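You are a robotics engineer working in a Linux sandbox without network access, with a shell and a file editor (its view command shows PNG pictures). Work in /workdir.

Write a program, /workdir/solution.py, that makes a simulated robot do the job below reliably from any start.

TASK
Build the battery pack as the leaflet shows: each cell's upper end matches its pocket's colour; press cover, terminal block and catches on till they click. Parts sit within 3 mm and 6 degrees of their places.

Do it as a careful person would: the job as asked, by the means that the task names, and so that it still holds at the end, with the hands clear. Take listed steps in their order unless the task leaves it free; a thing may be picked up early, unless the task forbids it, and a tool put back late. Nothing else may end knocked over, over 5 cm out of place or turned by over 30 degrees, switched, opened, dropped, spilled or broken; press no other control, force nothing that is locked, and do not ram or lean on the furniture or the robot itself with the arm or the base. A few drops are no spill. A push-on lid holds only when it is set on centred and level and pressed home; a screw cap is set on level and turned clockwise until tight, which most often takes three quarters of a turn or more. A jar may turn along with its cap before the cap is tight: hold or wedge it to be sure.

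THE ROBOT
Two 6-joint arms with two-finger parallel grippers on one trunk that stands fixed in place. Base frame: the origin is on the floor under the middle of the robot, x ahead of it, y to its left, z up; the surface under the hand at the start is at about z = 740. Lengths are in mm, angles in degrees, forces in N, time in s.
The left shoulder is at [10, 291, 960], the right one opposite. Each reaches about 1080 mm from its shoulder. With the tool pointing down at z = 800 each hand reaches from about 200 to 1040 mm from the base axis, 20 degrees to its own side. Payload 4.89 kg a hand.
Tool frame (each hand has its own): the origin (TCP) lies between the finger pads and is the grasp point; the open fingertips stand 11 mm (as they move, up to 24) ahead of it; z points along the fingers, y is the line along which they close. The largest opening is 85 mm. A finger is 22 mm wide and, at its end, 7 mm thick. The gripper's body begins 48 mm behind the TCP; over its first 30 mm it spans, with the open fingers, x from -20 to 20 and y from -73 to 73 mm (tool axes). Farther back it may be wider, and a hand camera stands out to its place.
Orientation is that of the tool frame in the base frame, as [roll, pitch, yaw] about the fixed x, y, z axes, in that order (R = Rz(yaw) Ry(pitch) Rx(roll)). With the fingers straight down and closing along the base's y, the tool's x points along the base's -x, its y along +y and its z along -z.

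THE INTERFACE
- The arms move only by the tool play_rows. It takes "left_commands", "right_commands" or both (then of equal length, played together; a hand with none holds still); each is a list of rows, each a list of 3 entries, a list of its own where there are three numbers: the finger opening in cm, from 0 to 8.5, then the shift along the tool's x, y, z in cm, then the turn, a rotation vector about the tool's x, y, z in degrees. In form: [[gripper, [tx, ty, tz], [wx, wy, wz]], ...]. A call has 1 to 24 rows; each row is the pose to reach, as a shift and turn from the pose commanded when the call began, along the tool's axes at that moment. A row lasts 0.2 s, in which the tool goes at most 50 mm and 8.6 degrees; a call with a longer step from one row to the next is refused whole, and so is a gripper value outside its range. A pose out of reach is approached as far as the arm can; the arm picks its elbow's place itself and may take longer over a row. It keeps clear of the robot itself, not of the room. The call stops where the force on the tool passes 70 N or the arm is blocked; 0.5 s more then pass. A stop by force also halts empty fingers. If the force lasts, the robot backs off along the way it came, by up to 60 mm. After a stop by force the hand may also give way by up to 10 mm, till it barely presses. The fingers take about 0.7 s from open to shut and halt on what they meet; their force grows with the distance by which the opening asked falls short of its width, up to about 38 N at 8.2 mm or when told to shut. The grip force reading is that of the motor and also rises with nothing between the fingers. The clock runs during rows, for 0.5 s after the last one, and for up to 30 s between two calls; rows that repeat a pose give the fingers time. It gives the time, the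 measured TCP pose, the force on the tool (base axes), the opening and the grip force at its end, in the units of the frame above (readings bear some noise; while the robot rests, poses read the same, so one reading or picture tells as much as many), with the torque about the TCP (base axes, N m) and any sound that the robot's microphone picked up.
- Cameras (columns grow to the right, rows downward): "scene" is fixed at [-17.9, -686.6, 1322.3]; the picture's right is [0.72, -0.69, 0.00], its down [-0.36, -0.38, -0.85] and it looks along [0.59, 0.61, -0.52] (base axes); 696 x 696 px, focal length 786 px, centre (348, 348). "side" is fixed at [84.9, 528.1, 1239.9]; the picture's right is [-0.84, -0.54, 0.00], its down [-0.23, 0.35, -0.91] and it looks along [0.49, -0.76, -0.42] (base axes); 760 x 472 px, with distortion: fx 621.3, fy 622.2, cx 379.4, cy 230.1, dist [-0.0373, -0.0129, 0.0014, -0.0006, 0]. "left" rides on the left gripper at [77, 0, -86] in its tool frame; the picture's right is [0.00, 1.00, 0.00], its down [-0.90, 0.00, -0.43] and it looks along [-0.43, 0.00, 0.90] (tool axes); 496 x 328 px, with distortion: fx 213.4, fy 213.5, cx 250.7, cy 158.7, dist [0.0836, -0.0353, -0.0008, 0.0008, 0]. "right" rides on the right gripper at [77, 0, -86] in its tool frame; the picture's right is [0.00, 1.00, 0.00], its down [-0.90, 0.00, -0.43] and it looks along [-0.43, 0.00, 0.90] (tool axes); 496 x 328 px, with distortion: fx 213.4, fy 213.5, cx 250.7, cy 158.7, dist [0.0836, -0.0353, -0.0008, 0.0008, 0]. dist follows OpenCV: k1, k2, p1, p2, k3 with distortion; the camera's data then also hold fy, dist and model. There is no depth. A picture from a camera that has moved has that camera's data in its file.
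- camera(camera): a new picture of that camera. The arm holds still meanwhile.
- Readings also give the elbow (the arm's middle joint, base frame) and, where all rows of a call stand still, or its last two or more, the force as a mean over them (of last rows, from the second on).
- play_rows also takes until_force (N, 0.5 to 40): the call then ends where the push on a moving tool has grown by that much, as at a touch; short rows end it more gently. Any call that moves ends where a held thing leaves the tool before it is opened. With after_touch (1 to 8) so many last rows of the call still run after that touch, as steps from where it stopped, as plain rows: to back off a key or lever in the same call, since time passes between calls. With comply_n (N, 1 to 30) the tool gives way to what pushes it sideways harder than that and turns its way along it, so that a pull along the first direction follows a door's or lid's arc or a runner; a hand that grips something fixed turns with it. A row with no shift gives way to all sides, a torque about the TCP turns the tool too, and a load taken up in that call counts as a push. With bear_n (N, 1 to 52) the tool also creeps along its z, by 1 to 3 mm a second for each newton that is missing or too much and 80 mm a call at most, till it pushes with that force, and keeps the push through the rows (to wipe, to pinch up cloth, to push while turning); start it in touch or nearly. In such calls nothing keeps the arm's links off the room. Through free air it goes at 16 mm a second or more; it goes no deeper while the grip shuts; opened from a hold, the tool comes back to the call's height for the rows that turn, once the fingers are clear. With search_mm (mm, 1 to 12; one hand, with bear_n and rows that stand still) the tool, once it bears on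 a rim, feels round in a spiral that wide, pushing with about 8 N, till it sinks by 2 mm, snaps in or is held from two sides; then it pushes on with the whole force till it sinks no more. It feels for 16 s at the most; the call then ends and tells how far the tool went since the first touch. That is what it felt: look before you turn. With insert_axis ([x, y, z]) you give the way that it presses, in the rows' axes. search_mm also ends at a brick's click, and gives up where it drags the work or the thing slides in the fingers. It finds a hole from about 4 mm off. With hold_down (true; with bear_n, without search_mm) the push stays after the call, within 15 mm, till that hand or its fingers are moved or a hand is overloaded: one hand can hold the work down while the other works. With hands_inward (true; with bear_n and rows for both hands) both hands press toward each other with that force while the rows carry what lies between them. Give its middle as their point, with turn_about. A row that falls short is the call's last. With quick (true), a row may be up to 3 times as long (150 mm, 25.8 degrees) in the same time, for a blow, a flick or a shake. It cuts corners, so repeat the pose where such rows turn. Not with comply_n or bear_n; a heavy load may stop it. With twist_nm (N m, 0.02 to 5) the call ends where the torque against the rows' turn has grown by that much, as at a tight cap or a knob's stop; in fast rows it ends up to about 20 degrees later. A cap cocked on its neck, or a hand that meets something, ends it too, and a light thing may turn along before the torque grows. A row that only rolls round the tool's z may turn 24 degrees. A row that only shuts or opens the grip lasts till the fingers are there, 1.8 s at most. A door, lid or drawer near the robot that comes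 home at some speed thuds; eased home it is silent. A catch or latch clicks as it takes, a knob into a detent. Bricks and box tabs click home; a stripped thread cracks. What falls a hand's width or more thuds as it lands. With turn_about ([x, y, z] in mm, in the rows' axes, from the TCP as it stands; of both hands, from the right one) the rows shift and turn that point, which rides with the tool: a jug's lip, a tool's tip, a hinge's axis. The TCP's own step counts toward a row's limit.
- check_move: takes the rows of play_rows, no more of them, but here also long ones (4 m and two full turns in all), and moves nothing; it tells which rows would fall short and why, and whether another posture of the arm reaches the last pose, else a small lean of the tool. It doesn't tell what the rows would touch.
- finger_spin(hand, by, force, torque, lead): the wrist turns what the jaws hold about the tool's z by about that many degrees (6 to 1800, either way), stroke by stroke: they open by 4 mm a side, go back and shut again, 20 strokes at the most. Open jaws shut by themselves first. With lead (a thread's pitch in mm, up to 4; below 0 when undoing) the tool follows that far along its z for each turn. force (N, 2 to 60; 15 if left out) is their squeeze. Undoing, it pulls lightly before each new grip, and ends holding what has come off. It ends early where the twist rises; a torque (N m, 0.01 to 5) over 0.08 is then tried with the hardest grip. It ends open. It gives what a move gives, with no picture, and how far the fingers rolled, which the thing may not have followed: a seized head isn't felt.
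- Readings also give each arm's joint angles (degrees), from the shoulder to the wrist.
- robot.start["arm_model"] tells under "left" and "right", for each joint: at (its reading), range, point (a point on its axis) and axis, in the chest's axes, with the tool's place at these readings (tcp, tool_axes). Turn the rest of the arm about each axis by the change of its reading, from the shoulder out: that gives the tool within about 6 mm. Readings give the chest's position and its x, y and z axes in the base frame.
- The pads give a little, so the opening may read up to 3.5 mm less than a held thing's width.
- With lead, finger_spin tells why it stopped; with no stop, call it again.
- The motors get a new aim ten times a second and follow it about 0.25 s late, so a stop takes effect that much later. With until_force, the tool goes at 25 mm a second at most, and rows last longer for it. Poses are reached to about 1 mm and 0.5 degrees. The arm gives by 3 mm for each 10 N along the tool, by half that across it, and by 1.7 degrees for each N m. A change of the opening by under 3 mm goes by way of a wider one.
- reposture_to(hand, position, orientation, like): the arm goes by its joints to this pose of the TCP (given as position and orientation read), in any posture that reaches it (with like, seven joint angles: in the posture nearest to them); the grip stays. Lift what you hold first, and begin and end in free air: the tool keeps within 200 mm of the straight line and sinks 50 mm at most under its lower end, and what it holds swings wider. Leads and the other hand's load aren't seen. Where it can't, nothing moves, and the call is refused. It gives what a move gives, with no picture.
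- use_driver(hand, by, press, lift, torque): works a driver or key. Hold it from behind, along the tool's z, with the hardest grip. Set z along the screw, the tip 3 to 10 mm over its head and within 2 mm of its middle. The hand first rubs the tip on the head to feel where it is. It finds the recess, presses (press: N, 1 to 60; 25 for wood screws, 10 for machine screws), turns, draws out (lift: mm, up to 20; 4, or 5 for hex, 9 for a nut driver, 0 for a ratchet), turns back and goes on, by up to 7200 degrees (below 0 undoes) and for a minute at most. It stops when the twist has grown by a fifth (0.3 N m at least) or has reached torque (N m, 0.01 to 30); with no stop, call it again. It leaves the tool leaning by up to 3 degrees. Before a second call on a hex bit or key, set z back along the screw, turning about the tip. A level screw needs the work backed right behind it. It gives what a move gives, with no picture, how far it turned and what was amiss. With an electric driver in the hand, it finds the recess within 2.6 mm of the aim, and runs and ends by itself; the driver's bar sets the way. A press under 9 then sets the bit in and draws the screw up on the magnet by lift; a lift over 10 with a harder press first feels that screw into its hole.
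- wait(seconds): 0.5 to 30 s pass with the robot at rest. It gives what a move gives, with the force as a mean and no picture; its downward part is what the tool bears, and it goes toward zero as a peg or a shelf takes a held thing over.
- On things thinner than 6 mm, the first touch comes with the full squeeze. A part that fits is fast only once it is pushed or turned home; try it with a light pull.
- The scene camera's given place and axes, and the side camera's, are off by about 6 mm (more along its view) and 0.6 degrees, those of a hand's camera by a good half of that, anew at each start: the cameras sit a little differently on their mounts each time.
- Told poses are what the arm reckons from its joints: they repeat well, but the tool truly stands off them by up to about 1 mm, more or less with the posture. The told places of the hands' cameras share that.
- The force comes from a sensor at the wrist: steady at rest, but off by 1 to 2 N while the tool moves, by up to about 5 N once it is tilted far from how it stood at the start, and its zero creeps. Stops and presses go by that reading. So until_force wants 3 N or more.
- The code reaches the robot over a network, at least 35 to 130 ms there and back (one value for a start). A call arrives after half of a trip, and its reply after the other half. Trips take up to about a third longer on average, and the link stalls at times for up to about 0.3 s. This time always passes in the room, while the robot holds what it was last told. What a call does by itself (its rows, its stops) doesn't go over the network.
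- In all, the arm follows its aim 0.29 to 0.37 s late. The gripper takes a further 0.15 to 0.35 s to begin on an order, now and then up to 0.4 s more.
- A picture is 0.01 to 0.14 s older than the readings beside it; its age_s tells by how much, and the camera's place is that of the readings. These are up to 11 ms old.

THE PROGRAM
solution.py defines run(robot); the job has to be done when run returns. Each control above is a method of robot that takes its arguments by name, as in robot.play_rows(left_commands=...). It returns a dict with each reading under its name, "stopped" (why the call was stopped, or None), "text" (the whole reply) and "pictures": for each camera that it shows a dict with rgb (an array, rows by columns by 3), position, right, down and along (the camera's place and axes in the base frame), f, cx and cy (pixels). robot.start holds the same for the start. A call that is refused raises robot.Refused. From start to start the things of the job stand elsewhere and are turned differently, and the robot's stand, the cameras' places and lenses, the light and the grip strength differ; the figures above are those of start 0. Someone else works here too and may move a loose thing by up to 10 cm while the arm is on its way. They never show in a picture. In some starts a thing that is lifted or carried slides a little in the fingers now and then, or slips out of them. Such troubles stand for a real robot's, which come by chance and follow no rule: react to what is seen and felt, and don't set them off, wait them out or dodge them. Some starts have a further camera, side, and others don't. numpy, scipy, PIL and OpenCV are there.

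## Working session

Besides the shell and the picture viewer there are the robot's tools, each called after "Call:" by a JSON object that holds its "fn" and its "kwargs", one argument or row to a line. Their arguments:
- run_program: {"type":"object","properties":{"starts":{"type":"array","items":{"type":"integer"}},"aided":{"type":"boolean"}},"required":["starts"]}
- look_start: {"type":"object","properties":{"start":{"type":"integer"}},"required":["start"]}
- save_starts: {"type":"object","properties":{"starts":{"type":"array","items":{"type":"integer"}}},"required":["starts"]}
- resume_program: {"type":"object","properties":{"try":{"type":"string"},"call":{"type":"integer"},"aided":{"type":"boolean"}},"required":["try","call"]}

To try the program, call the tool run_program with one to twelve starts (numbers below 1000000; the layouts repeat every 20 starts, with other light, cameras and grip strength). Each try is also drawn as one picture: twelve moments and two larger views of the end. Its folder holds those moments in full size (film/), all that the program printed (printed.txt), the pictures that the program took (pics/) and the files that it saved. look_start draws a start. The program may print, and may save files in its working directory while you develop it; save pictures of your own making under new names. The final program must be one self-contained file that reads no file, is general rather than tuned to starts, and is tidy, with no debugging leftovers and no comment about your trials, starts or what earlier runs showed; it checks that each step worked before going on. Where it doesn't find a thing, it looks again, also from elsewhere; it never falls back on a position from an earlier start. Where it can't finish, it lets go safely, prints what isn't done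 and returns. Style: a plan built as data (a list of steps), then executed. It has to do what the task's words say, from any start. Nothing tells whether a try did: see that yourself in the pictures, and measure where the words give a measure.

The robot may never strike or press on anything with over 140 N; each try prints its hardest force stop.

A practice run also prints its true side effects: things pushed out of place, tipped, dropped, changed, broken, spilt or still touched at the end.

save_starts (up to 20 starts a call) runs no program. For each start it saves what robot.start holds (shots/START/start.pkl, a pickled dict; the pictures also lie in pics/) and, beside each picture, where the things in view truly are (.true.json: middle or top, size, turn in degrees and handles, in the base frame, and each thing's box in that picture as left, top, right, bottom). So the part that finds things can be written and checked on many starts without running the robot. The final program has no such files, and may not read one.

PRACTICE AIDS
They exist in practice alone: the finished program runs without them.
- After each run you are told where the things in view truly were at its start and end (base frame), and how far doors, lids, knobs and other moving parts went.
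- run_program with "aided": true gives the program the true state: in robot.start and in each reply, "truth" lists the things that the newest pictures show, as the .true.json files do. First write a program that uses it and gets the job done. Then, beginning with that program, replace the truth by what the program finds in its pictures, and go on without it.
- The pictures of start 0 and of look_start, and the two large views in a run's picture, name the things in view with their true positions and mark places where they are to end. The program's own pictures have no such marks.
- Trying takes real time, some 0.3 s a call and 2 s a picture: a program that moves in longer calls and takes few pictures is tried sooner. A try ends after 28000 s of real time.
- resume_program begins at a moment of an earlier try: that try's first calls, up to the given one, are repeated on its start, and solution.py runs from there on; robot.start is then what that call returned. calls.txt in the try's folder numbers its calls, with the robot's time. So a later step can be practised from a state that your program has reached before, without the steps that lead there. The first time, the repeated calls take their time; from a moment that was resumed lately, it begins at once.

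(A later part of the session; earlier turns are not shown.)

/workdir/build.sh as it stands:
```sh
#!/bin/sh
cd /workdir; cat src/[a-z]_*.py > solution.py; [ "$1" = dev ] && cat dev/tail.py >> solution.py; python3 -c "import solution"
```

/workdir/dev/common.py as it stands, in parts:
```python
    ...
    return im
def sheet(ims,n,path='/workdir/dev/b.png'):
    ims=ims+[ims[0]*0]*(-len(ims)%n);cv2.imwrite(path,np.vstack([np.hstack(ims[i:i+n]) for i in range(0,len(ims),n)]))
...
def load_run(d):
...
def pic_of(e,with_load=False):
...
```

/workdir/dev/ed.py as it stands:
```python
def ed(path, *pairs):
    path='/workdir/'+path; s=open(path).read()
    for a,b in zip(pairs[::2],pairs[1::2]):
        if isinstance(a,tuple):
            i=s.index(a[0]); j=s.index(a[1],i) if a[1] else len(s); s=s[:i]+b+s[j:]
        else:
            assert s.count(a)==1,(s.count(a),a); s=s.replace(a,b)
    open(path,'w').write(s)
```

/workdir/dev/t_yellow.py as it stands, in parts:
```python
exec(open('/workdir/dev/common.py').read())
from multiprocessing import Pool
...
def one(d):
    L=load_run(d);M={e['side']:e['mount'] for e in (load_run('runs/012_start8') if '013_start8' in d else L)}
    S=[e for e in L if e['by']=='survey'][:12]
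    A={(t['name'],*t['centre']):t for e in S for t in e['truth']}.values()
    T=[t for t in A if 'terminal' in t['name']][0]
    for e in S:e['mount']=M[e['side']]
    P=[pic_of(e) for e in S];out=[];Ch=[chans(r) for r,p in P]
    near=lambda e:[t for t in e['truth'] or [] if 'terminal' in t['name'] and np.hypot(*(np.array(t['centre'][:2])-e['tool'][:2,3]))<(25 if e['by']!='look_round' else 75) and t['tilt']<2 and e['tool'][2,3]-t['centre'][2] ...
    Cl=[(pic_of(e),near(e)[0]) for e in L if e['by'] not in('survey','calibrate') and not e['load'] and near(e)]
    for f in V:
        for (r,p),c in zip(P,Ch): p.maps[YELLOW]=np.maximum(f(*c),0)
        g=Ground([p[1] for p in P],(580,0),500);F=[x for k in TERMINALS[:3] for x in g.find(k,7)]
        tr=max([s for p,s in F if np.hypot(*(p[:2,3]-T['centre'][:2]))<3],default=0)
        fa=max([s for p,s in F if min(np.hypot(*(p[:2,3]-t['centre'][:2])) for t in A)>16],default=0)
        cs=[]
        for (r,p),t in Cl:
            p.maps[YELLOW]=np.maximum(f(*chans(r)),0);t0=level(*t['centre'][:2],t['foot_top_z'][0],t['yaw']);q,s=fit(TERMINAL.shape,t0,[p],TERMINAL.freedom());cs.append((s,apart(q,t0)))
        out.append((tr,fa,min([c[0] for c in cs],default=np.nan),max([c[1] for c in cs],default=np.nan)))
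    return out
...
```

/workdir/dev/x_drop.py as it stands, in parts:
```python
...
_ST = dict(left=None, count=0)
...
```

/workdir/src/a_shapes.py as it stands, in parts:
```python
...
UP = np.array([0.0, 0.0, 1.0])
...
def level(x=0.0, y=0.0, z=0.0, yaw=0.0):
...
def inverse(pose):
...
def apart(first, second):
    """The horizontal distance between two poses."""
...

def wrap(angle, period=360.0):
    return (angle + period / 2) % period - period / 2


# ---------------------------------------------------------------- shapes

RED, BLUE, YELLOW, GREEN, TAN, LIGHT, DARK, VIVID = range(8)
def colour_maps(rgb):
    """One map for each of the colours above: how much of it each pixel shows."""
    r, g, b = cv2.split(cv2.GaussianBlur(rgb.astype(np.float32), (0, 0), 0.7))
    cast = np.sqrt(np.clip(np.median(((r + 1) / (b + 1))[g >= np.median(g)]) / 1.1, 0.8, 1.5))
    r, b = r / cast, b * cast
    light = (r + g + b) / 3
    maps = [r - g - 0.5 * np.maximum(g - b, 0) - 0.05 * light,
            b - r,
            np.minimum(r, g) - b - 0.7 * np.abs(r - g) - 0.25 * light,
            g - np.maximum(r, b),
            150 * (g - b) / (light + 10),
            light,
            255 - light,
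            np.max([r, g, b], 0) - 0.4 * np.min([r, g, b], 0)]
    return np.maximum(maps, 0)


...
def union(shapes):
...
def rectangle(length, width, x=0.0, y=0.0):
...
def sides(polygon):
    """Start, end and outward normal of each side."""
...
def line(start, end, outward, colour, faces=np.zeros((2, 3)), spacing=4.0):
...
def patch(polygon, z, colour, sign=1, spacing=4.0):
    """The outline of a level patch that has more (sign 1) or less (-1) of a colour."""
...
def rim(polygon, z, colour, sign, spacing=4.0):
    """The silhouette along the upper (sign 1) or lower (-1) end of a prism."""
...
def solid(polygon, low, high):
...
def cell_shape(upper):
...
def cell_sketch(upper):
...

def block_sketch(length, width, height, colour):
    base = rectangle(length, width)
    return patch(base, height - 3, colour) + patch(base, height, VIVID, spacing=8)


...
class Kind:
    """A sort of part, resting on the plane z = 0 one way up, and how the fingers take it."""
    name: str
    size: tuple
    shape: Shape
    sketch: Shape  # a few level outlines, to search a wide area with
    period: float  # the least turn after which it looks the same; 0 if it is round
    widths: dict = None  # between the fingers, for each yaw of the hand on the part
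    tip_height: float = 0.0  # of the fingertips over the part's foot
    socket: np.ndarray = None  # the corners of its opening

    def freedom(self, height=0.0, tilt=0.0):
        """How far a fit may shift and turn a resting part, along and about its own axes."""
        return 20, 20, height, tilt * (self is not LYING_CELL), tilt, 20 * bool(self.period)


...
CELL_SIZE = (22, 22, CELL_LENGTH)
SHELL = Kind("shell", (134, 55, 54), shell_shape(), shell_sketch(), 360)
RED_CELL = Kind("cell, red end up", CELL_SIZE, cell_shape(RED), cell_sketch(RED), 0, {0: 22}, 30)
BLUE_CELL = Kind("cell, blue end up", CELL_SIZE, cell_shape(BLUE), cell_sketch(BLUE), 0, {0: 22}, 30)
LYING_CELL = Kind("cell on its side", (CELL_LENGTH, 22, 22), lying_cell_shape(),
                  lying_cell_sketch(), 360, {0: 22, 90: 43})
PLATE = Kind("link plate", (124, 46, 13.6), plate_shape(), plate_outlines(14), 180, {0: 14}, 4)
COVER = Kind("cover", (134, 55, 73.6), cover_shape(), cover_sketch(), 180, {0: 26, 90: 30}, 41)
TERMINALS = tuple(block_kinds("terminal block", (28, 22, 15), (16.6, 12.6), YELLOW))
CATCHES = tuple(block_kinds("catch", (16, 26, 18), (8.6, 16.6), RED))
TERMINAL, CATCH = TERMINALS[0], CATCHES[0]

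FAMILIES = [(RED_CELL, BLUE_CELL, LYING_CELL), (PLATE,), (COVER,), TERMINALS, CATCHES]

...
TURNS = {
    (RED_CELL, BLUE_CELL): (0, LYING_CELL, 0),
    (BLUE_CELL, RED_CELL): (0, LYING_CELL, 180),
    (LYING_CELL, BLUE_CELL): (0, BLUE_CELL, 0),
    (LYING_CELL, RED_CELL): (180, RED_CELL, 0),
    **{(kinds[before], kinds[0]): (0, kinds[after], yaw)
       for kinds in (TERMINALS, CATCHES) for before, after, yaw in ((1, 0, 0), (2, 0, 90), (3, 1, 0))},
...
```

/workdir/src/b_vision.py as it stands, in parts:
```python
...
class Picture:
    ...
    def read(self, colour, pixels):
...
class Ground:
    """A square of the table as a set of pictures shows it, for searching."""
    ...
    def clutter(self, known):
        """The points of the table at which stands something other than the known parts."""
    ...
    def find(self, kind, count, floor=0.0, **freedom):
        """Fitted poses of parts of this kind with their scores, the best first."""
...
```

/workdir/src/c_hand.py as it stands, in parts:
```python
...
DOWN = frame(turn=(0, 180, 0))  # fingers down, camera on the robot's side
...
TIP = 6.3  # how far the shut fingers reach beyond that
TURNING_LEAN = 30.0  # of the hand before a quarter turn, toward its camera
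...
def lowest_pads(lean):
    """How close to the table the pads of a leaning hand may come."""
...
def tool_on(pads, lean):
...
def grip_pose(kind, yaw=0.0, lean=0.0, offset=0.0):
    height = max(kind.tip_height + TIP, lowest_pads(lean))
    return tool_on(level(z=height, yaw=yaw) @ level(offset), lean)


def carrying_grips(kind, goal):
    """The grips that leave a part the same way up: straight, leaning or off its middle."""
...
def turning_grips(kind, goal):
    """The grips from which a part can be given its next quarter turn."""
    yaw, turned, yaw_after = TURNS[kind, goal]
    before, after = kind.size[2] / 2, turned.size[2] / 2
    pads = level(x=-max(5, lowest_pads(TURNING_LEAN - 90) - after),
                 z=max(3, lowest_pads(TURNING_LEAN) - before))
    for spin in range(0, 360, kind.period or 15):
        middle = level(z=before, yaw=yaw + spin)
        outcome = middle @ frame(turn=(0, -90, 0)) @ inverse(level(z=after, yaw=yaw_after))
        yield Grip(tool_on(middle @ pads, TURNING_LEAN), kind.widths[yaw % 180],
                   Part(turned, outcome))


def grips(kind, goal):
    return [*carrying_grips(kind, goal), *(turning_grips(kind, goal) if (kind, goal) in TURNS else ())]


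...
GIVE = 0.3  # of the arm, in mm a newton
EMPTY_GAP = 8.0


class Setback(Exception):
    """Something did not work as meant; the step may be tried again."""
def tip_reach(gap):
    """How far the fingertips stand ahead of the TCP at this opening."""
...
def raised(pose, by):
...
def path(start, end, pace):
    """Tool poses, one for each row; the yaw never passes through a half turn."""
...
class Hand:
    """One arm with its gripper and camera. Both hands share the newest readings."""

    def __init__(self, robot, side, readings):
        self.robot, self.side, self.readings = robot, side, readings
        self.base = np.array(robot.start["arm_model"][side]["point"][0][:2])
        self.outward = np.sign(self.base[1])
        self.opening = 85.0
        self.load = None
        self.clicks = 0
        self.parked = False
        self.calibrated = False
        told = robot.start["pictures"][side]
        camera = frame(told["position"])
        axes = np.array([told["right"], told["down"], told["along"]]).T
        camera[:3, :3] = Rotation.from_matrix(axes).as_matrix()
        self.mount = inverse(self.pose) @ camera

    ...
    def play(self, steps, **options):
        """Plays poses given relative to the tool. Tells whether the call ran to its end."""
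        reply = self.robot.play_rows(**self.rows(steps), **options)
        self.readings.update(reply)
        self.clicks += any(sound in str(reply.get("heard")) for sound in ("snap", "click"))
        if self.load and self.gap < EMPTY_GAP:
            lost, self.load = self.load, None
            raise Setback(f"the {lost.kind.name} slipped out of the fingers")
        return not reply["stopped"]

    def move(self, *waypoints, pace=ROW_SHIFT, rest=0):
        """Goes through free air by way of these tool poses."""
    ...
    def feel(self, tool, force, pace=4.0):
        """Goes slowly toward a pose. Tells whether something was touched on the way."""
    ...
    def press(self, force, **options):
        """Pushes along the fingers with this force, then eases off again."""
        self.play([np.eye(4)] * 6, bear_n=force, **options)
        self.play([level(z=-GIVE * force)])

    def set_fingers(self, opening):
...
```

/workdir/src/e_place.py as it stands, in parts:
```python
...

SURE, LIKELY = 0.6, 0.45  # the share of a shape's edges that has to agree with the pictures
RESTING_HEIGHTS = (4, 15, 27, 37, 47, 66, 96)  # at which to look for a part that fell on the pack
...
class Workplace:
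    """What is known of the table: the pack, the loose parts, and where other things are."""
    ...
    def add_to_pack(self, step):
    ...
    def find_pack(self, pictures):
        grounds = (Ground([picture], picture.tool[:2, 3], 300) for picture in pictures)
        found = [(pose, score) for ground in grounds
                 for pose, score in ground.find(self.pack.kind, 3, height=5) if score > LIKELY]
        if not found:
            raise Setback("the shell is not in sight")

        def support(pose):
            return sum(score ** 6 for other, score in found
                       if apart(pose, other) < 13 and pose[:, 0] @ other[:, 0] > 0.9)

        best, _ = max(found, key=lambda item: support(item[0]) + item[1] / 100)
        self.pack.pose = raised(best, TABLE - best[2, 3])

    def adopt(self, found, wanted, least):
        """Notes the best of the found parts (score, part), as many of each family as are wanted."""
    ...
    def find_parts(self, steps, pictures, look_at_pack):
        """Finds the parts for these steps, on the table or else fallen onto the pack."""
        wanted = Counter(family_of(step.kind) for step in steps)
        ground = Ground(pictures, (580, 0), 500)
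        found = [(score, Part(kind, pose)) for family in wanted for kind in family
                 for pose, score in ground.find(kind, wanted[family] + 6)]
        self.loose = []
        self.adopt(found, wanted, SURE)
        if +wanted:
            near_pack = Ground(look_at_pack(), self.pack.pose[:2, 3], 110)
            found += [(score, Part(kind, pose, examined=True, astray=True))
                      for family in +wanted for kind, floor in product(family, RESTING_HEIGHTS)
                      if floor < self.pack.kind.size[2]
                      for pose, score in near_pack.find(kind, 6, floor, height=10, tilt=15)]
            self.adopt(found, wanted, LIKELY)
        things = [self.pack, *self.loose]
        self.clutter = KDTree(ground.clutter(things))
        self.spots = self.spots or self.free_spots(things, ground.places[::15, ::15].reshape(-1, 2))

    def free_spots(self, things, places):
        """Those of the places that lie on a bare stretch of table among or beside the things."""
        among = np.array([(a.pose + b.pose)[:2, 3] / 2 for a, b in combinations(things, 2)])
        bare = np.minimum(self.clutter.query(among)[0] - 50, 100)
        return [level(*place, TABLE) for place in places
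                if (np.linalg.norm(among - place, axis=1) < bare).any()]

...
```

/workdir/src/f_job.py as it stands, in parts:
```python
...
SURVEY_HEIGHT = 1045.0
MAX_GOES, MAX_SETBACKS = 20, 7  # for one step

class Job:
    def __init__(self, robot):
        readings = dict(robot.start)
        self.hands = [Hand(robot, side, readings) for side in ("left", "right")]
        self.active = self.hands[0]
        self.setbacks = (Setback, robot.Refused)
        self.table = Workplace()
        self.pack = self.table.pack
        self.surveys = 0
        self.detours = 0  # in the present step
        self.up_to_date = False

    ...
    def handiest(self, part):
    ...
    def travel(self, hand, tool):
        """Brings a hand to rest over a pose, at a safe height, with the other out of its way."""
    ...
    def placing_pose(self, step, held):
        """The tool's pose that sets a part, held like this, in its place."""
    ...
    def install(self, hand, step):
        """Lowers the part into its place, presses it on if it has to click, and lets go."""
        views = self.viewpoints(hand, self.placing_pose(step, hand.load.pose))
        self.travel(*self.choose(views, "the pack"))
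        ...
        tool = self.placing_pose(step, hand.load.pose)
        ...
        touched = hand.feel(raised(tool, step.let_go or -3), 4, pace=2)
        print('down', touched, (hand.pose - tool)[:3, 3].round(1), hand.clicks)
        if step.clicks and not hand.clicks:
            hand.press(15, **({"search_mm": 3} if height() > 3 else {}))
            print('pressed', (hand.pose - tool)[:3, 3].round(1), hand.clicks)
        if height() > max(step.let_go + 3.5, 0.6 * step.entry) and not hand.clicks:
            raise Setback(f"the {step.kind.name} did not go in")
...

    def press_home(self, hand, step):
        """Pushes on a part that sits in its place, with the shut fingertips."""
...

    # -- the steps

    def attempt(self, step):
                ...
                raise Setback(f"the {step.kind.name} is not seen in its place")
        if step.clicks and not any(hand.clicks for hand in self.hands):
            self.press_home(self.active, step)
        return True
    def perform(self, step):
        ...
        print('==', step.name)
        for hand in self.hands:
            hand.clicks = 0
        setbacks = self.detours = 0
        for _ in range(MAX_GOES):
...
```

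```bash
cd /workdir && cp -r src dev/src_v013 && cat > /tmp/e.py <<'E'
import sys;sys.path.insert(0,'/workdir/dev')
from ed import ed
ed('src/a_shapes.py',
'''    cast = np.sqrt(''','''    glare = np.maximum(np.minimum(r, g) - 205, 0)  # in which yellow turns white
    cast = np.sqrt(''',
'np.minimum(r, g) - b - 0.7 * np.abs(r - g) - 0.25 * light,','np.minimum(r, g) - b - 0.4 * np.abs(r - g) - 0.1 * light + glare,',
('def wrap(','# ---------------------------------------------------------------- shapes'),'',
'''def block_sketch(''','''def lying_cover_sketch(spacing=5):
    label, stud = rectangle(15, 51, 20.3), rectangle(6, 16, -33.8)
    return patch(label, 55.2, LIGHT, spacing=spacing) + patch(stud, 33.6, LIGHT, spacing=3)


def lying_cover_shape():
    body = rectangle(37.6, 133.8, 18)
    return (lying_cover_sketch(3) + rim(body, 0, DARK, -1, 14) + solid(body, 0, 55.2)
            + solid(rectangle(30, 30, -15.8), 14.6, 40.6))


def block_sketch(''',
'''    socket: np.ndarray = None  # the corners of its opening
''','''    socket: np.ndarray = None  # the corners of its opening
    handle: float = 0.0  # where along its x it is taken
    ledge: float = 0.0  # the height of a face that the fingers have to stay above
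''',
'''BLUE_CELL = Kind("cell, blue end up", CELL_SIZE, cell_shape(BLUE), cell_sketch(BLUE), 0, {0: 22}, 30)
''','''BLUE_CELL = Kind("cell, blue end up", CELL_SIZE, cell_shape(BLUE), cell_sketch(BLUE), 0,
                 {0: 22}, 30)
''',
'''180, {0: 26, 90: 30}, 41)
''','''180, {0: 26, 90: 30}, 41,
             ledge=37.6)
LYING_COVER = Kind("cover on its side", (73.6, 134, 55.2), lying_cover_shape(),
                   lying_cover_sketch(), 360, {0: 30}, 22, handle=-20)
''',
'(PLATE,), (COVER,), TERMINALS','(PLATE,), (COVER, LYING_COVER), TERMINALS',
('    **{(kinds[before], kinds[0])','\n}'),'''    (LYING_COVER, COVER): (0, COVER, 90),
    **{(kinds[before], kinds[0]): (0, kinds[after], yaw) for kinds in (TERMINALS, CATCHES)
       for before, after, yaw in ((1, 0, 0), (2, 0, 90), (3, 1, 0))},''')
ed('src/c_hand.py',
'''    height = max(kind.tip_height + TIP, lowest_pads(lean))
    return tool_on(level(z=height, yaw=yaw) @ level(offset), lean)''',
'''    height = max(kind.tip_height + TIP, kind.ledge + lowest_pads(lean))
    return tool_on(level(kind.handle, 0, height, yaw) @ level(offset), lean)''',
'-max(5, lowest_pads(TURNING_LEAN - 90) - after)','-max(5, turned.ledge + lowest_pads(TURNING_LEAN - 90) - after)',
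'''    return [*carrying_grips(kind, goal), *(turning_grips(kind, goal) if (kind, goal) in TURNS else ())]''',
'''    turning = turning_grips(kind, goal) if (kind, goal) in TURNS else ()
    return [*carrying_grips(kind, goal), *turning]''',
'''Both hands share the newest readings."""

    def __init__(self, robot, side, readings):
        self.robot, self.side, self.readings = robot, side, readings''',
'''Both share the newest readings and the sounds."""

    def __init__(self, robot, side, readings, sounds):
        self.robot, self.side, self.readings, self.sounds = robot, side, readings, sounds''',
'        self.clicks = 0\n','',
'''        self.clicks += any(sound in str(reply.get("heard")) for sound in ("snap", "click"))
''','''        self.sounds.update(sound for sound in (SNAP, POP) if sound in str(reply.get("heard")))
''',
'EMPTY_GAP = 8.0\n','EMPTY_GAP = 8.0\nSNAP, POP = "snap", "pop"  # heard when a part clicks home, and when one comes loose again\n',
'''        self.play([level(z=-GIVE * force)])''','''        self.play([level(z=-GIVE * max(0, self.readings[self.side + "_ft_force"][2]))])''')
ed('src/e_place.py',
'SURE, LIKELY = 0.6, 0.45  # the share of a shape\'s edges that has to agree with the pictures',
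'CERTAIN, SURE, LIKELY, FAINT = 0.72, 0.58, 0.42, 0.2  # shares of a shape\'s edges that are seen',
'''        if not found:
            raise Setback("the shell is not in sight")
''','''        if not found and self.pack.pose is not None:  # a part that fell onto it may hide much
            pose, score = fit(self.pack.kind.shape, self.pack.pose, pictures, SHELL.freedom())
            found = [(pose, score)] if score > FAINT else []
        if not found:
            raise Setback("the shell is not in sight")
''',
'''        self.adopt(found, wanted, SURE)
''','''        self.adopt(found, wanted, CERTAIN)
        self.clutter = KDTree(ground.clutter([self.pack, *self.loose]))
        found = [(score, part) for score, part in found if not self.amid_clutter(part)]
        self.adopt(found, wanted, SURE)
''',
'''    def free_spots(''','''    def amid_clutter(self, part):
        """Tells whether what looks like a part is rather a detail of some larger thing."""
        radius = 30 + max(part.kind.size)
        count = len(self.clutter.query_ball_point(part.pose[:2, 3], radius))
        return count * GRID ** 2 > 0.35 * np.pi * radius ** 2

    def free_spots(''')
ed('src/f_job.py',
'MAX_GOES, MAX_SETBACKS = 20, 7','MAX_GOES, MAX_SETBACKS = 24, 10',
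'''        self.hands = [Hand(robot, side, readings) for''','''        self.sounds = Counter()  # in the present step
        self.hands = [Hand(robot, side, readings, self.sounds) for''',
"round(1), hand.clicks)\n        if step.clicks and not hand.clicks:\n            hand.press(15,","round(1), self.sounds[SNAP])\n        if step.clicks and not self.sounds[SNAP]:\n            hand.press(10,",
"print('pressed', (hand.pose - tool)[:3, 3].round(1), hand.clicks)","print('pressed', (hand.pose - tool)[:3, 3].round(1), self.sounds[SNAP])",
"0.6 * step.entry) and not hand.clicks:","0.6 * step.entry):",
('    def press_home(','    # -- the steps'),'''    def press_home(self, step):
        """Pushes on a part that sits in its place with the shut fingertips, gently at first."""
        hand, snaps = self.handiest(self.pack), self.sounds[SNAP]
        top = self.placing_pose(step, inverse(level(z=step.kind.size[2] + tip_reach(0)) @ DOWN))

        def stands_proud():
            return hand.pose[2, 3] > top[2, 3] + 1.5

        self.travel(hand, raised(top, 20))
        hand.set_fingers(0.0)
        if not hand.feel(raised(top, -6), 4, pace=2):
            raise Setback(f"the fingers did not find the {step.name}")
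        if self.sounds[SNAP] == snaps:
            hand.press(10)
        if stands_proud() or not self.sounds[SNAP]:
            hand.press(30)
        print('home', step.name, (hand.pose - top)[:3, 3].round(1), dict(self.sounds))
        if stands_proud():
            raise Setback(f"the {step.name} does not go home")
        hand.move(raised(hand.pose, 20), pace=10)

    def make_fast(self, step):
        """Sees to it that a part has clicked. After a pop, any of the parts may be loose."""
        if not self.sounds[SNAP]:
            self.press_home(step)
        earlier = [done for done in self.table.done if done.clicks and done.kind is not COVER]
        pops = rounds = 0
        while self.sounds[POP] > pops:
            pops, rounds = self.sounds[POP], rounds + 1
            if rounds > 3:
                raise Setback("a part keeps coming loose")
            for fitted in (step, *earlier):  # the cover is pushed by way of the terminal block
                self.press_home(fitted)

''',
'''        if step.clicks and not any(hand.clicks for hand in self.hands):
            self.press_home(self.active, step)''','''        if step.clicks:
            self.make_fast(step)''',
'''        for hand in self.hands:
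            hand.clicks = 0
''','''        self.sounds.clear()
''')
E
python3 /tmp/e.py && ./build.sh dev && cat > /tmp/a.py <<'E'
exec(open('/workdir/dev/common.py').read())
def print(*a,quiet=False): _bb.print(*a)
for d,w in (('013_start16',-1),('013_start19',-1),('013_start15',-1),('012_start8',0),('009_start5',0),('013_start19',0)):
    L=load_run('runs/'+d);M={e['side']:e['mount'] for e in L};S=[e for e in L if e['by']=='survey'];S=S[-12:] if w else S[:12]
    for e in S:e['mount']=M[e['side']]
    P=[pic_of(e)[1] for e in S];t=Workplace();[t.add_to_pack(PLAN[i]) for i in S[0]['done']];t.pack.pose=S[0]['pack'];t.find_pack(P)
    print(d,t.pack.pose[:2,3].round(),round(fit(t.pack.kind.shape,t.pack.pose,P,SHELL.freedom())[1],2),[round(fit(t.pack.kind.shape,t.pack.pose@level(*o),P,SHELL.freedom())[1],2) for o in ((26,0),(52,0),(0,15),(0,52),(13,40,0,20))])
    if d=='013_start15':continue
    am=t.amid_clutter;g=Ground(P,(580,0),500)
    _p=print;print=lambda *a,quiet=False:None if quiet and not w else _p(*a)
    t.find_parts(PLAN[len(t.done):],P,lambda:P);print=_p
    def share(k,p):
        r=30+max(k.size);return round(len(t.clutter.query_ball_point(p[:2,3],r))*4/np.pi/r/r,2)
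    for k in (TERMINAL,LYING_COVER,RED_CELL): print('   ',k.name,[(p[:2,3].round().tolist(),round(float(s),2),share(k,p)) for p,s in g.find(k,12) if s>.4 and all(apart(p,q.pose)>10 for q in t.loose)][:4])
E
python3 /tmp/a.py | sed 's/np.float64//g'
```

```text
013_start16 [501.  63.] 0.81 [(0.32), (0.38), (0.2), (0.06), (0.07)]
found catch 0.95 [345. -78. 740.] [0. 0.]
found catch 0.93 [433. -55. 740.] [0. 0.]
found cover on its side 0.93 [ 479. -154.  740.] [0. 0.]
found terminal block 0.79 [371.   7. 740.] [0. 0.]
extra cover on its side 0.78 [ 478. -194.  740.] [0. 0.]
extra cover on its side 0.78 [ 478. -194.  740.] [0. 0.]
extra cover on its side 0.66 [ 238. -391.  740.] [0. 0.]
extra cover on its side 0.65 [ 238. -432.  740.] [0. 0.]
extra cover on its side 0.65 [ 238. -465.  740.] [0. 0.]
extra cover on its side 0.64 [ 279. -406.  740.] [0. 0.]
    terminal block [([258.0, -367.0], 0.45, (0.33)), ([258.0, -383.0], 0.43, (0.34)), ([258.0, -422.0], 0.41, (0.36))]
    cover on its side [([478.0, -194.0], 0.78, 0.0), ([239.0, -147.0], 0.68, 0.27), ([238.0, -311.0], 0.67, 0.24), ([238.0, -391.0], 0.66, 0.25)]
    cell, red end up [([995.0, 108.0], 0.43, 0.43)]
013_start19 [512.  12.] 0.82 [(0.34), (0.4), (0.21), (0.06), (0.07)]
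found cover on its side 0.92 [308. -17. 740.] [0. 0.]
found catch 0.9 [622.  -7. 740.] [0. 0.]
found terminal block 0.79 [ 680. -231.  740.] [0. 0.]
found catch on its side 0.75 [345. -37. 740.] [0. 0.]
    terminal block []
    cover on its side [([268.0, -25.0], 0.72, 0.38), ([238.0, -296.0], 0.7, 0.5), ([237.0, -101.0], 0.67, 0.49), ([237.0, -209.0], 0.67, 0.5)]
    cell, red end up [([1032.0, 76.0], 0.44, 0.58)]
013_start15 [624. -12.] 0.8 [(0.27), (0.51), (0.12), (0.11), (0.1)]
012_start8 [752. -43.] 0.72 [(0.36), (0.48), (0.13), (0.16), (0.18)]
    terminal block [([1032.0, -114.0], 0.51, (0.82))]
    cover on its side []
    cell, red end up [([1012.0, -66.0], 0.45, 0.66)]
009_start5 [342.  79.] 0.88 [(0.46), (0.55), (0.13), (0.15), (0.11)]
    terminal block []
    cover on its side [([235.0, 60.0], 0.61, 0.44), ([234.0, 170.0], 0.61, 0.44), ([234.0, 115.0], 0.58, 0.45), ([235.0, -234.0], 0.58, 0.45)]
    cell, red end up [([949.0, -150.0], 0.4, 0.01)]
013_start19 [513.  12.] 0.8 [(0.42), (0.52), (0.16), (0.17), (0.15)]
    terminal block []
    cover on its side [([238.0, 265.0], 0.73, 0.53), ([237.0, -296.0], 0.72, 0.5), ([237.0, -208.0], 0.68, 0.51), ([237.0, -183.0], 0.68, 0.51)]
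    cell, red end up [([1014.0, 30.0], 0.42, 0.52)]
```

```bash
cd /workdir && cat > /tmp/e.py <<'E'
import sys;sys.path.insert(0,'/workdir/dev')
from ed import ed
ed('src/a_shapes.py',
('def lying_cover_sketch(','def block_sketch('),'''def lying_cover_sketch():
    label, stud = rectangle(15, 51, 20.3), rectangle(6, 16, -33.8)
    return (union(line(a, b, normal, LIGHT, spacing=np.linalg.norm(a - b) / 7)
                  for a, b, normal in sides(label + 55.2 * UP))
            + patch(stud, 33.6, LIGHT, spacing=2))


def lying_cover_shape():
    body = rectangle(37.6, 133.8, 18)
    return (lying_cover_sketch() + rim(body, 0, DARK, -1, 20) + solid(body, 0, 55.2)
            + solid(rectangle(30, 30, -15.8), 14.6, 40.6))


''')
ed('src/e_place.py',
"CERTAIN, SURE, LIKELY, FAINT = 0.72, 0.58, 0.42, 0.2  # shares of a shape's edges that are seen","CERTAIN, SURE, LIKELY = 0.72, 0.58, 0.4  # shares of a shape's edges that agree with the pictures",
('        found = [(pose, score) for ground in grounds','        if not found:\n'),'''        found = [item for ground in grounds for item in ground.find(self.pack.kind, 3, height=5)]
        if self.pack.pose is not None:
            found += [fit(self.pack.kind.shape, self.pack.pose, [picture], SHELL.freedom())
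                      for picture in pictures]
        found = [(pose, score) for pose, score in found if score > LIKELY]
''')
E
python3 /tmp/e.py && python3 /tmp/a.py | sed 's/np.float64//g' | grep -v "terminal\|cell\|catch"
```

```text
013_start16 [501.  63.] 0.81 [(0.32), (0.38), (0.2), (0.06), (0.07)]
found cover on its side 0.95 [ 479. -154.  740.] [0. 0.]
    cover on its side [([478.0, -194.0], 0.66, 0.0), ([613.0, 431.0], 0.49, 0.14), ([618.0, 403.0], 0.47, 0.14), ([600.0, 410.0], 0.43, 0.14)]
013_start19 [513.  12.] 0.81 [(0.35), (0.4), (0.2), (0.06), (0.07)]
found cover on its side 0.86 [308. -17. 740.] [0. 0.]
    cover on its side [([268.0, -25.0], 0.55, 0.38), ([237.0, -209.0], 0.44, 0.5), ([237.0, -263.0], 0.41, 0.5)]
013_start15 [625. -11.] 0.78 [(0.27), (0.5), (0.13), (0.11), (0.09)]
012_start8 [752. -43.] 0.72 [(0.36), (0.48), (0.13), (0.16), (0.18)]
    cover on its side [([1009.0, -131.0], 0.46, 0.29), ([1005.0, -85.0], 0.45, 0.32)]
009_start5 [342.  79.] 0.88 [(0.46), (0.55), (0.13), (0.15), (0.11)]
    cover on its side [([234.0, 169.0], 0.42, 0.44)]
013_start19 [513.  12.] 0.8 [(0.42), (0.52), (0.16), (0.17), (0.15)]
    cover on its side [([237.0, -296.0], 0.51, 0.5), ([237.0, -208.0], 0.49, 0.51)]
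```

```bash
cd /workdir && cat >> dev/x_drop.py <<'E'
MAX_SETBACKS = 6
_mf = Job.make_fast
def _make_fast(self, step):
    if _ST['rng'].random() < .3: self.sounds['pop'] += 1; print('FAKE', 'POP')
    _mf(self, step)
Job.make_fast = _make_fast
E
./build.sh dev && cat dev/x_drop.py >> solution.py
```

```text
(no output)
```

Call:
{"fn": "run_program", "kwargs": {
  "starts": [8,15,16,19,7,18],
  "aided": true
}}

```text
start 8: the program ran to its end; ended at 1191 s after 592 calls; force stops 0; side effects: none; picture: runs/015_start8/film.png
truly, at the start (base frame, mm): battery shell middle [753.0, -42.0, 767.0], turned -99.0 degrees; battery cell middle [695.0, 93.0, 761.0], turned -170.0 degrees; battery cell middle [861.0, 187.0, 761.0], turned 57.0 degrees; battery cell middle [877.0, 17.0, 761.0], turned 60.0 degrees; battery cell middle [647.0, -3.0, 761.0], turned -46.0 degrees; battery cell middle [739.0, 149.0, 761.0], turned 57.0 degrees; battery cell middle [567.0, 59.0, 761.0], turned 170.0 degrees; battery cell middle [771.0, 101.0, 761.0], turned 74.0 degrees; battery cell middle [836.0, 66.0, 761.0], turned -100.0 degrees; battery cell middle [649.0, 116.0, 761.0], turned 92.0 degrees; battery cell middle [926.0, -11.0, 761.0], turned -90.0 degrees; link plate middle [885.0, -268.0, 747.0], turned 42.0 degrees; battery cover middle [865.0, -112.0, 777.0], turned -103.0 degrees; terminal block middle [637.0, -291.0, 747.0], turned -147.0 degrees; release catch middle [602.0, -107.0, 749.0], turned 161.0 degrees; release catch middle [592.0, -157.0, 749.0], turned -70.0 degrees
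truly, at the end (base frame, mm): battery shell middle [753.0, -46.0, 767.0], turned -100.0 degrees; battery cell middle [736.0, -70.0, 765.0], turned -50.0 degrees; battery cell middle [744.0, -18.0, 765.0], turned 121.0 degrees; battery cell middle [740.0, -44.0, 765.0], turned 132.0 degrees; battery cell middle [762.0, -75.0, 765.0], turned 19.0 degrees; battery cell middle [766.0, -49.0, 765.0], turned 137.0 degrees; battery cell middle [770.0, -23.0, 765.0], turned 85.0 degrees; battery cell middle [757.0, -100.0, 765.0], turned -10.0 degrees; battery cell middle [750.0, 8.0, 765.0], turned 174.0 degrees; battery cell middle [775.0, 3.0, 765.0], turned 157.0 degrees; battery cell middle [732.0, -96.0, 765.0], turned -33.0 degrees; link plate middle [753.0, -46.0, 794.0], turned 81.0 degrees; battery cover middle [753.0, -46.0, 805.0], turned -100.0 degrees; terminal block middle [753.0, -46.0, 842.0], turned -99.0 degrees; release catch middle [745.0, -93.0, 814.0], turned -99.0 degrees; release catch middle [761.0, 0.0, 814.0], turned -100.0 degrees

start 15: the program ran to its end; ended at 1434 s after 692 calls; force stops 0; side effects: none; picture: runs/015_start15/film.png
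truly, at the start (base frame, mm): battery shell middle [625.0, -13.0, 767.0], turned -178.0 degrees; battery cell middle [491.0, 74.0, 761.0], turned 163.0 degrees; battery cell middle [602.0, 256.0, 761.0], turned 58.0 degrees; battery cell middle [385.0, 326.0, 761.0], turned -47.0 degrees; battery cell middle [413.0, 31.0, 761.0], turned 18.0 degrees; battery cell middle [670.0, 109.0, 761.0], turned 102.0 degrees; battery cell middle [413.0, 93.0, 761.0], turned 48.0 degrees; battery cell middle [639.0, 173.0, 761.0], turned 91.0 degrees; battery cell middle [435.0, -48.0, 761.0], turned 35.0 degrees; battery cell middle [668.0, 249.0, 761.0], turned 114.0 degrees; battery cell middle [354.0, 129.0, 761.0], turned 110.0 degrees; link plate middle [375.0, -137.0, 747.0], turned -156.0 degrees; battery cover middle [520.0, -161.0, 777.0], turned -95.0 degrees; terminal block middle [553.0, 92.0, 747.0], turned -137.0 degrees; release catch middle [598.0, -83.0, 749.0], turned -11.0 degrees; release catch middle [510.0, -25.0, 749.0], turned 113.0 degrees
truly, at the end (base frame, mm): battery shell middle [621.0, -9.0, 767.0], turned 179.0 degrees; battery cell middle [594.0, -21.0, 765.0], turned 145.0 degrees; battery cell middle [620.0, -22.0, 765.0], turned 55.0 degrees; battery cell middle [620.0, 130.0, 761.0], turned -59.0 degrees; battery cell middle [674.0, 3.0, 765.0], turned 28.0 degrees; battery cell middle [647.0, 4.0, 765.0], turned 83.0 degrees; battery cell middle [587.0, 8.0, 775.0], turned 97.0 degrees; battery cell middle [568.0, -20.0, 765.0], turned 94.0 degrees; battery cell middle [646.0, -22.0, 765.0], turned 48.0 degrees; battery cell middle [673.0, -24.0, 765.0], turned 97.0 degrees; battery cell middle [538.0, -281.0, 751.0], turned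 -161.0 degrees; link plate middle [375.0, -137.0, 747.0], turned -156.0 degrees; battery cover middle [520.0, -161.0, 777.0], turned -95.0 degrees; terminal block middle [553.0, 92.0, 747.0], turned -137.0 degrees; release catch middle [598.0, -83.0, 749.0], turned -11.0 degrees; release catch middle [510.0, -25.0, 749.0], turned 113.0 degrees

start 16: the program ran to its end; ended at 1113 s after 581 calls; force stops 0; side effects: none; picture: runs/015_start16/film.png
truly, at the start (base frame, mm): battery shell middle [502.0, 64.0, 767.0], turned -30.0 degrees; battery cell middle [616.0, 67.0, 761.0], turned 174.0 degrees; battery cell middle [595.0, 240.0, 761.0], turned 94.0 degrees; battery cell middle [332.0, 175.0, 761.0], turned -165.0 degrees; battery cell middle [603.0, 10.0, 761.0], turned 163.0 degrees; battery cell middle [521.0, 200.0, 761.0], turned 69.0 degrees; battery cell middle [575.0, 166.0, 761.0], turned -144.0 degrees; battery cell middle [378.0, 100.0, 761.0], turned 62.0 degrees; battery cell middle [664.0, -45.0, 761.0], turned 59.0 degrees; battery cell middle [393.0, 189.0, 761.0], turned 112.0 degrees; battery cell middle [319.0, -28.0, 761.0], turned 19.0 degrees; link plate middle [520.0, -143.0, 747.0], turned 93.0 degrees; battery cover middle [635.0, -198.0, 777.0], turned 74.0 degrees; terminal block middle [371.0, 6.0, 747.0], turned 141.0 degrees; release catch middle [433.0, -55.0, 749.0], turned -91.0 degrees; release catch middle [345.0, -78.0, 749.0], turned 166.0 degrees
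truly, at the end (base frame, mm): battery shell middle [500.0, 64.0, 767.0], turned -30.0 degrees; battery cell middle [529.0, 62.0, 765.0], turned 129.0 degrees; battery cell middle [461.0, 101.0, 765.0], turned 49.0 degrees; battery cell middle [493.0, 53.0, 765.0], turned 159.0 degrees; battery cell middle [448.0, 79.0, 765.0], turned 154.0 degrees; battery cell middle [507.0, 75.0, 765.0], turned 39.0 degrees; battery cell middle [484.0, 88.0, 765.0], turned -159.0 degrees; battery cell middle [552.0, 50.0, 765.0], turned 46.0 degrees; battery cell middle [516.0, 39.0, 765.0], turned 102.0 degrees; battery cell middle [471.0, 66.0, 765.0], turned 66.0 degrees; battery cell middle [540.0, 27.0, 765.0], turned -29.0 degrees; link plate middle [500.0, 64.0, 794.0], turned 151.0 degrees; battery cover middle [578.0, -151.0, 765.0], turned -21.0 degrees; terminal block middle [371.0, 6.0, 747.0], turned 141.0 degrees; release catch middle [433.0, -55.0, 749.0], turned -91.0 degrees; release catch middle [345.0, -78.0, 749.0], turned 166.0 degrees

start 19: the program ran to its end; ended at 1408 s after 667 calls; force stops 0; side effects: bp cover is still touched; picture: runs/015_start19/film.png
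truly, at the start (base frame, mm): battery shell middle [513.0, 13.0, 767.0], turned -90.0 degrees; battery cell middle [463.0, 215.0, 761.0], turned -107.0 degrees; battery cell middle [630.0, 142.0, 761.0], turned 125.0 degrees; battery cell middle [350.0, 178.0, 761.0], turned 103.0 degrees; battery cell middle [404.0, 31.0, 761.0], turned 49.0 degrees; battery cell middle [563.0, 226.0, 761.0], turned 102.0 degrees; battery cell middle [440.0, 97.0, 761.0], turned 137.0 degrees; battery cell middle [530.0, 152.0, 761.0], turned 81.0 degrees; battery cell middle [595.0, 52.0, 761.0], turned -146.0 degrees; battery cell middle [585.0, 173.0, 761.0], turned 102.0 degrees; battery cell middle [519.0, 268.0, 761.0], turned 177.0 degrees; link plate middle [524.0, -147.0, 747.0], turned -136.0 degrees; battery cover middle [346.0, -129.0, 777.0], turned 49.0 degrees; terminal block middle [681.0, -230.0, 747.0], turned -158.0 degrees; release catch middle [623.0, -6.0, 749.0], turned -155.0 degrees; release catch middle [387.0, -27.0, 749.0], turned -13.0 degrees
truly, at the end (base frame, mm): battery shell middle [538.0, 521.0, 1036.0], turned -90.0 degrees; battery cell middle [525.0, 495.0, 1035.0], turned -152.0 degrees; battery cell middle [552.0, 522.0, 1035.0], turned 35.0 degrees; battery cell middle [526.0, 521.0, 1035.0], turned 11.0 degrees; battery cell middle [551.0, 548.0, 1035.0], turned -26.0 degrees; battery cell middle [551.0, 469.0, 1035.0], turned 27.0 degrees; battery cell middle [552.0, 494.0, 1035.0], turned -147.0 degrees; battery cell middle [525.0, 547.0, 1034.0], turned 105.0 degrees; battery cell middle [525.0, 468.0, 1035.0], turned -73.0 degrees; battery cell middle [552.0, 573.0, 1034.0], turned 169.0 degrees; battery cell middle [525.0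, 573.0, 1034.0], turned 99.0 degrees; link plate middle [538.0, 521.0, 1063.0], turned 90.0 degrees; battery cover middle [538.0, 521.0, 1074.0], turned 90.0 degrees; terminal block middle [681.0, -230.0, 747.0], turned -158.0 degrees; release catch middle [623.0, -6.0, 749.0], turned -155.0 degrees; release catch middle [387.0, -27.0, 749.0], turned -13.0 degrees

start 7: the program ran to its end; ended at 1800 s after 899 calls; force stops 0; side effects: none; picture: runs/015_start7/film.png
truly, at the start (base frame, mm): battery shell middle [443.0, -37.0, 767.0], turned 177.0 degrees; battery cell middle [586.0, 66.0, 761.0], turned 14.0 degrees; battery cell middle [663.0, 72.0, 761.0], turned 71.0 degrees; battery cell middle [372.0, 94.0, 761.0], turned -104.0 degrees; battery cell middle [585.0, 12.0, 761.0], turned -59.0 degrees; battery cell middle [580.0, 179.0, 761.0], turned 79.0 degrees; battery cell middle [688.0, -31.0, 761.0], turned 6.0 degrees; battery cell middle [532.0, 37.0, 761.0], turned 111.0 degrees; battery cell middle [330.0, 7.0, 761.0], turned 152.0 degrees; battery cell middle [499.0, 256.0, 761.0], turned 116.0 degrees; battery cell middle [423.0, 183.0, 761.0], turned 164.0 degrees; link plate middle [361.0, -202.0, 747.0], turned -119.0 degrees; battery cover middle [568.0, -191.0, 777.0], turned -81.0 degrees; terminal block middle [678.0, -244.0, 747.0], turned -92.0 degrees; release catch middle [620.0, -29.0, 749.0], turned -95.0 degrees; release catch middle [661.0, -193.0, 749.0], turned 115.0 degrees
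truly, at the end (base frame, mm): battery shell middle [444.0, -37.0, 767.0], turned 178.0 degrees; battery cell middle [470.0, -52.0, 765.0], turned 27.0 degrees; battery cell middle [443.0, -51.0, 765.0], turned 69.0 degrees; battery cell middle [497.0, -27.0, 765.0], turned -87.0 degrees; battery cell middle [417.0, -50.0, 765.0], turned -76.0 degrees; battery cell middle [495.0, -53.0, 765.0], turned 62.0 degrees; battery cell middle [417.0, -24.0, 765.0], turned 116.0 degrees; battery cell middle [444.0, -25.0, 765.0], turned -25.0 degrees; battery cell middle [470.0, -25.0, 765.0], turned 45.0 degrees; battery cell middle [391.0, -49.0, 765.0], turned 129.0 degrees; battery cell middle [392.0, -22.0, 765.0], turned 153.0 degrees; link plate middle [444.0, -37.0, 794.0], turned 178.0 degrees; battery cover middle [444.0, -37.0, 805.0], turned -2.0 degrees; terminal block middle [444.0, -37.0, 842.0], turned -2.0 degrees; release catch middle [397.0, -36.0, 814.0], turned 178.0 degrees; release catch middle [491.0, -39.0, 814.0], turned 178.0 degrees

start 18: the program ran to its end; ended at 1469 s after 716 calls; force stops 0; side effects: none; picture: runs/015_start18/film.png
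truly, at the start (base frame, mm): battery shell middle [317.0, 334.0, 767.0], turned -111.0 degrees; battery cell middle [479.0, 39.0, 761.0], turned -28.0 degrees; battery cell middle [579.0, 201.0, 761.0], turned 125.0 degrees; battery cell middle [554.0, 280.0, 761.0], turned -103.0 degrees; battery cell middle [390.0, 180.0, 761.0], turned -87.0 degrees; battery cell middle [522.0, 236.0, 761.0], turned 121.0 degrees; battery cell middle [564.0, 156.0, 761.0], turned 13.0 degrees; battery cell middle [436.0, 237.0, 761.0], turned 55.0 degrees; battery cell middle [513.0, -33.0, 761.0], turned 75.0 degrees; battery cell middle [484.0, 350.0, 761.0], turned 78.0 degrees; battery cell middle [294.0, -101.0, 761.0], turned -6.0 degrees; link plate middle [321.0, 52.0, 747.0], turned 158.0 degrees; battery cover middle [429.0, -93.0, 777.0], turned -115.0 degrees; terminal block middle [592.0, 77.0, 747.0], turned -156.0 degrees; release catch middle [438.0, 119.0, 749.0], turned -42.0 degrees; release catch middle [330.0, 160.0, 749.0], turned -179.0 degrees
truly, at the end (base frame, mm): battery shell middle [316.0, 333.0, 767.0], turned -110.0 degrees; battery cell middle [295.0, 313.0, 765.0], turned 49.0 degrees; battery cell middle [310.0, 280.0, 765.0], turned -150.0 degrees; battery cell middle [286.0, 289.0, 765.0], turned -88.0 degrees; battery cell middle [319.0, 304.0, 765.0], turned -32.0 degrees; battery cell middle [329.0, 328.0, 765.0], turned -168.0 degrees; battery cell middle [322.0, 387.0, 765.0], turned 93.0 degrees; battery cell middle [346.0, 378.0, 765.0], turned 110.0 degrees; battery cell middle [338.0, 353.0, 765.0], turned 160.0 degrees; battery cell middle [313.0, 362.0, 765.0], turned 115.0 degrees; battery cell middle [304.0, 338.0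, 765.0], turned 57.0 degrees; link plate middle [317.0, 334.0, 794.0], turned -111.0 degrees; battery cover middle [393.0, 147.0, 765.0], turned -128.0 degrees; terminal block middle [592.0, 77.0, 747.0], turned -156.0 degrees; release catch middle [438.0, 119.0, 749.0], turned -42.0 degrees; release catch middle [308.0, 169.0, 748.0], turned 101.0 degrees
```

```bash
cd /workdir; sed -i 's/k<16/k<int(__import__("os").environ.get("K",16))/' dev/ev.py; K=22 python3 dev/ev.py runs/015* | cut -c1-130
```

```text
# runs/015_start15
58 DROP cell, blue end up [-53.  12. 145.]
101 stray cell on its side 0.43 [599.  38. 772.] [ 0.04 -0.05]
104 pick 0.42 [599.  38.] 0.2 right cell on its side
104 cell 1: the cell on its side is no longer where it was seen @r [611, 42, 855] travel/move/_play
146 stray cell on its side 0.83 [619.   6. 768.] [ 0.07 -0.12]
157 DROP cell on its side [   2. -173.  120.]
196 cell 1: the fingers missed the cell, blue end up @r [577, 156, 794] close_on/set_fingers/_play
226 check 0.37 [3.8 1. ]
317 cell 5: the cell, blue end up did not go in @l [569, -29, 819] install/feel/_play
424 DROP cell, red end up [  0. -12. 145.]
518 pack 0.51 [621. -13.] 0.7 right pack
520 cell 9: the cell, blue end up met something over the pack @r [595, -2, 842] install/feel/_play
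557 check 0.32 [-0.8  1.3]
569 stray cell, blue end up 0.51 [557. -25. 755.] [ 0.1  -0.05]
569 stray cell, red end up 0.51 [596. -42. 756.] [0.02 0.09]
569 stray cell, red end up 0.5 [618.   8. 754.] [ 0.02 -0.02]
569 stray cell, red end up 0.5 [595. -38. 753.] [0.03 0.07]
569 stray cell, red end up 0.44 [587.   5. 743.] [-0.38  0.  ]
569 stray cell, blue end up 0.43 [620. -37. 754.] [0.01 0.04]
569 stray cell, red end up 0.43 [592.   2. 752.] [-0.59  0.05]
569 stray cell, red end up 0.41 [585. -26. 754.] [ 0.06 -0.01]
577 cell 9: the fingers missed the cell, blue end up @l [558, -29, 810] close_on/set_fingers/_play
# runs/015_start16
282 DROP link plate [ -0. -90. 119.]
343 DROP cover [123. -65. 156.]
374 extra terminal block on its side 0.62 [ 260. -223.  740.] [0. 0.]
384 DROP cover [ -0.  31. 155.]
441 DROP cover [ 163. -140.  155.]
484 found cover on its side 0.44 [ 589. -127.  740.] [0. 0.]
488 pick 0.5 [ 589. -127.] 2.3 left cover on its side
488 cover: the cover on its side is no longer where it was seen @l [594, -114, 854] travel/move/_play
530 stray cover on its side 0.55 [472.  91. 776.] [0.   0.05]
533 pick 0.21 [472.  91.] 6.2 right cover on its side
533 cover: the cover on its side is no longer where it was seen @r [468, 87, 854] travel/move/_play
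575 found cover on its side 0.44 [ 590. -127.  740.] [0. 0.]
579 pick 0.54 [ 590. -127.] 2.4 left cover on its side
579 cover: the cover on its side is no longer where it was seen @l [594, -114, 855] travel/move/_play
581 Not done: cover, terminal block, first catch, second catch @l [540, 520, 1129] park/move/_play
# runs/015_start18
118 DROP cell, red end up [ 88. 136. 145.]
295 DROP cell, red end up [-17. 157. 146.]
393 DROP link plate [ -1.  89. 117.]
441 DROP link plate [-0.  0. 88.]
484 DROP cover [ 77.  51. 154.]
528 cover: no cover is in sight @r [316, 262, 843] look_round/feel/_play
571 found cover on its side 0.53 [405. 139. 740.] [0. 0.]
574 pick 0.36 [405. 139.] 1.0 right cover on its side
574 cover: the cover on its side is no longer where it was seen @r [415, 130, 856] travel/move/_play
617 found cover on its side 0.45 [405. 140. 740.] [0. 0.]
620 pick 0.35 [405. 140.] 1.8 right cover on its side
620 cover: the cover on its side is no longer where it was seen @r [416, 132, 855] travel/move/_play
664 found cover on its side 0.43 [405. 138. 740.] [0. 0.]
667 pick 0.36 [405. 138.] 1.6 right cover on its side
667 cover: the cover on its side is no longer where it was seen @r [416, 130, 855] travel/move/_play
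711 found cover on its side 0.51 [405. 139. 740.] [0. 0.]
714 pick 0.35 [405. 139.] 1.3 right cover on its side
714 cover: the cover on its side is no longer where it was seen @r [415, 131, 855] travel/move/_play
716 Not done: cover, terminal block, first catch, second catch @r [538, -521, 1130] park/move/_play
# runs/015_start19
56 DROP cell, blue end up [-52.  13. 145.]
116 DROP cell, blue end up [-69.  16. 145.]
174 cell 4: the fingers missed the cell, red end up @l [595, 51, 794] close_on/set_fingers/_play
344 DROP cell, blue end up [-171. -144.  124.]
419 DROP cell, blue end up [ 27. -13. 144.]
517 DROP link plate [131. -19. 119.]
564 link plate: the link plate did not go in @r [513, 14, 821] install/feel/_play
639 DROP cover [ -0.   1. 118.]
642 cover: the cover did not go in @l [513, 12, 859] install/feel/_play
646 cover: the place chosen for the cover was not free @l [590, 160, 859] set_down/feel/_play
650 cover: the place chosen for the cover was not free @l [591, 220, 859] set_down/feel/_play
654 cover: the place chosen for the cover was not free @l [530, 190, 859] set_down/feel/_play
658 cover: the place chosen for the cover was not free @l [531, 250, 859] set_down/feel/_play
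662 cover: the place chosen for the cover was not free @l [471, 220, 859] set_down/feel/_play
666 While clearing the hands: the place chosen for the cover was not free @l [471, 160, 859] set_down/feel/_play
667 Not done: cover, terminal block, first catch, second catch @l [538, 521, 1128] park/move/_play
# runs/015_start7
56 DROP cell, blue end up [-63. -31. 146.]
196 DROP cell, red end up [-54. -13. 144.]
239 stray cell on its side 0.54 [504. -29. 764.] [-0.28  0.04]
239 stray cell, red end up 0.47 [403. -45. 756.] [ 0.1  -0.11]
239 stray cell, red end up 0.41 [416. -63. 756.] [0.04 0.06]
239 stray cell, red end up 0.41 [415. -64. 757.] [0.06 0.06]
239 stray cell, blue end up 0.41 [442. -62. 755.] [-0.03  0.05]
239 stray cell, red end up 0.4 [387. -45. 768.] [ 0.24 -0.1 ]
250 DROP cell on its side [-52. -20. 121.]
293 stray cell on its side 0.68 [485. -24. 765.] [-0.06 -0.02]
293 stray cell, red end up 0.57 [405. -46. 755.] [ 0.08 -0.11]
293 stray cell, blue end up 0.49 [441. -61. 754.] [0.   0.05]
293 stray cell, red end up 0.42 [415. -60. 754.] [0.04 0.04]
304 DROP cell on its side [-77. -57. 119.]
364 DROP cell, blue end up [  51. -127.  132.]
481 DROP cell on its side [  -9. -128.  121.]
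641 DROP terminal block [-20.  17. 139.]
744 DROP catch [-134.  -11.  150.]
787 identify [(1, 1.01), (1, 0.89), (0, 0.69)] catch on its side
820 FAKE POP
825 home first catch [-0.4  0.4 -2. ] {'snap': 1, 'pop': 1} @r [489, -40, 846] press_home/press/_play
831 home terminal block [ 0.   0.4 -2.1] {'snap': 1, 'pop': 1} @r [442, -38, 873] press_home/press/_play
# runs/015_start8
155 DROP cell, red end up [-80. -82. 145.]
186 check 0.34 [-3.8 -3.1]
341 DROP link plate [ -1. -90. 119.]
389 DROP link plate [ 0.  0. 89.]
478 FAKE POP
483 home terminal block [ 0.5  0.2 -0.8] {'snap': 1, 'pop': 1} @r [754, -43, 874] press_home/press/_play
524 DROP catch [-48.  -0. 105.]
526    > stopped in row 3 (right hand): the held thing left the tool; the commanded pose is now the measured one
526 first catch: the right arm was stopped on its way @r [761, 3, 855] clear_hands/move/_play
592 The battery pack is built.
```

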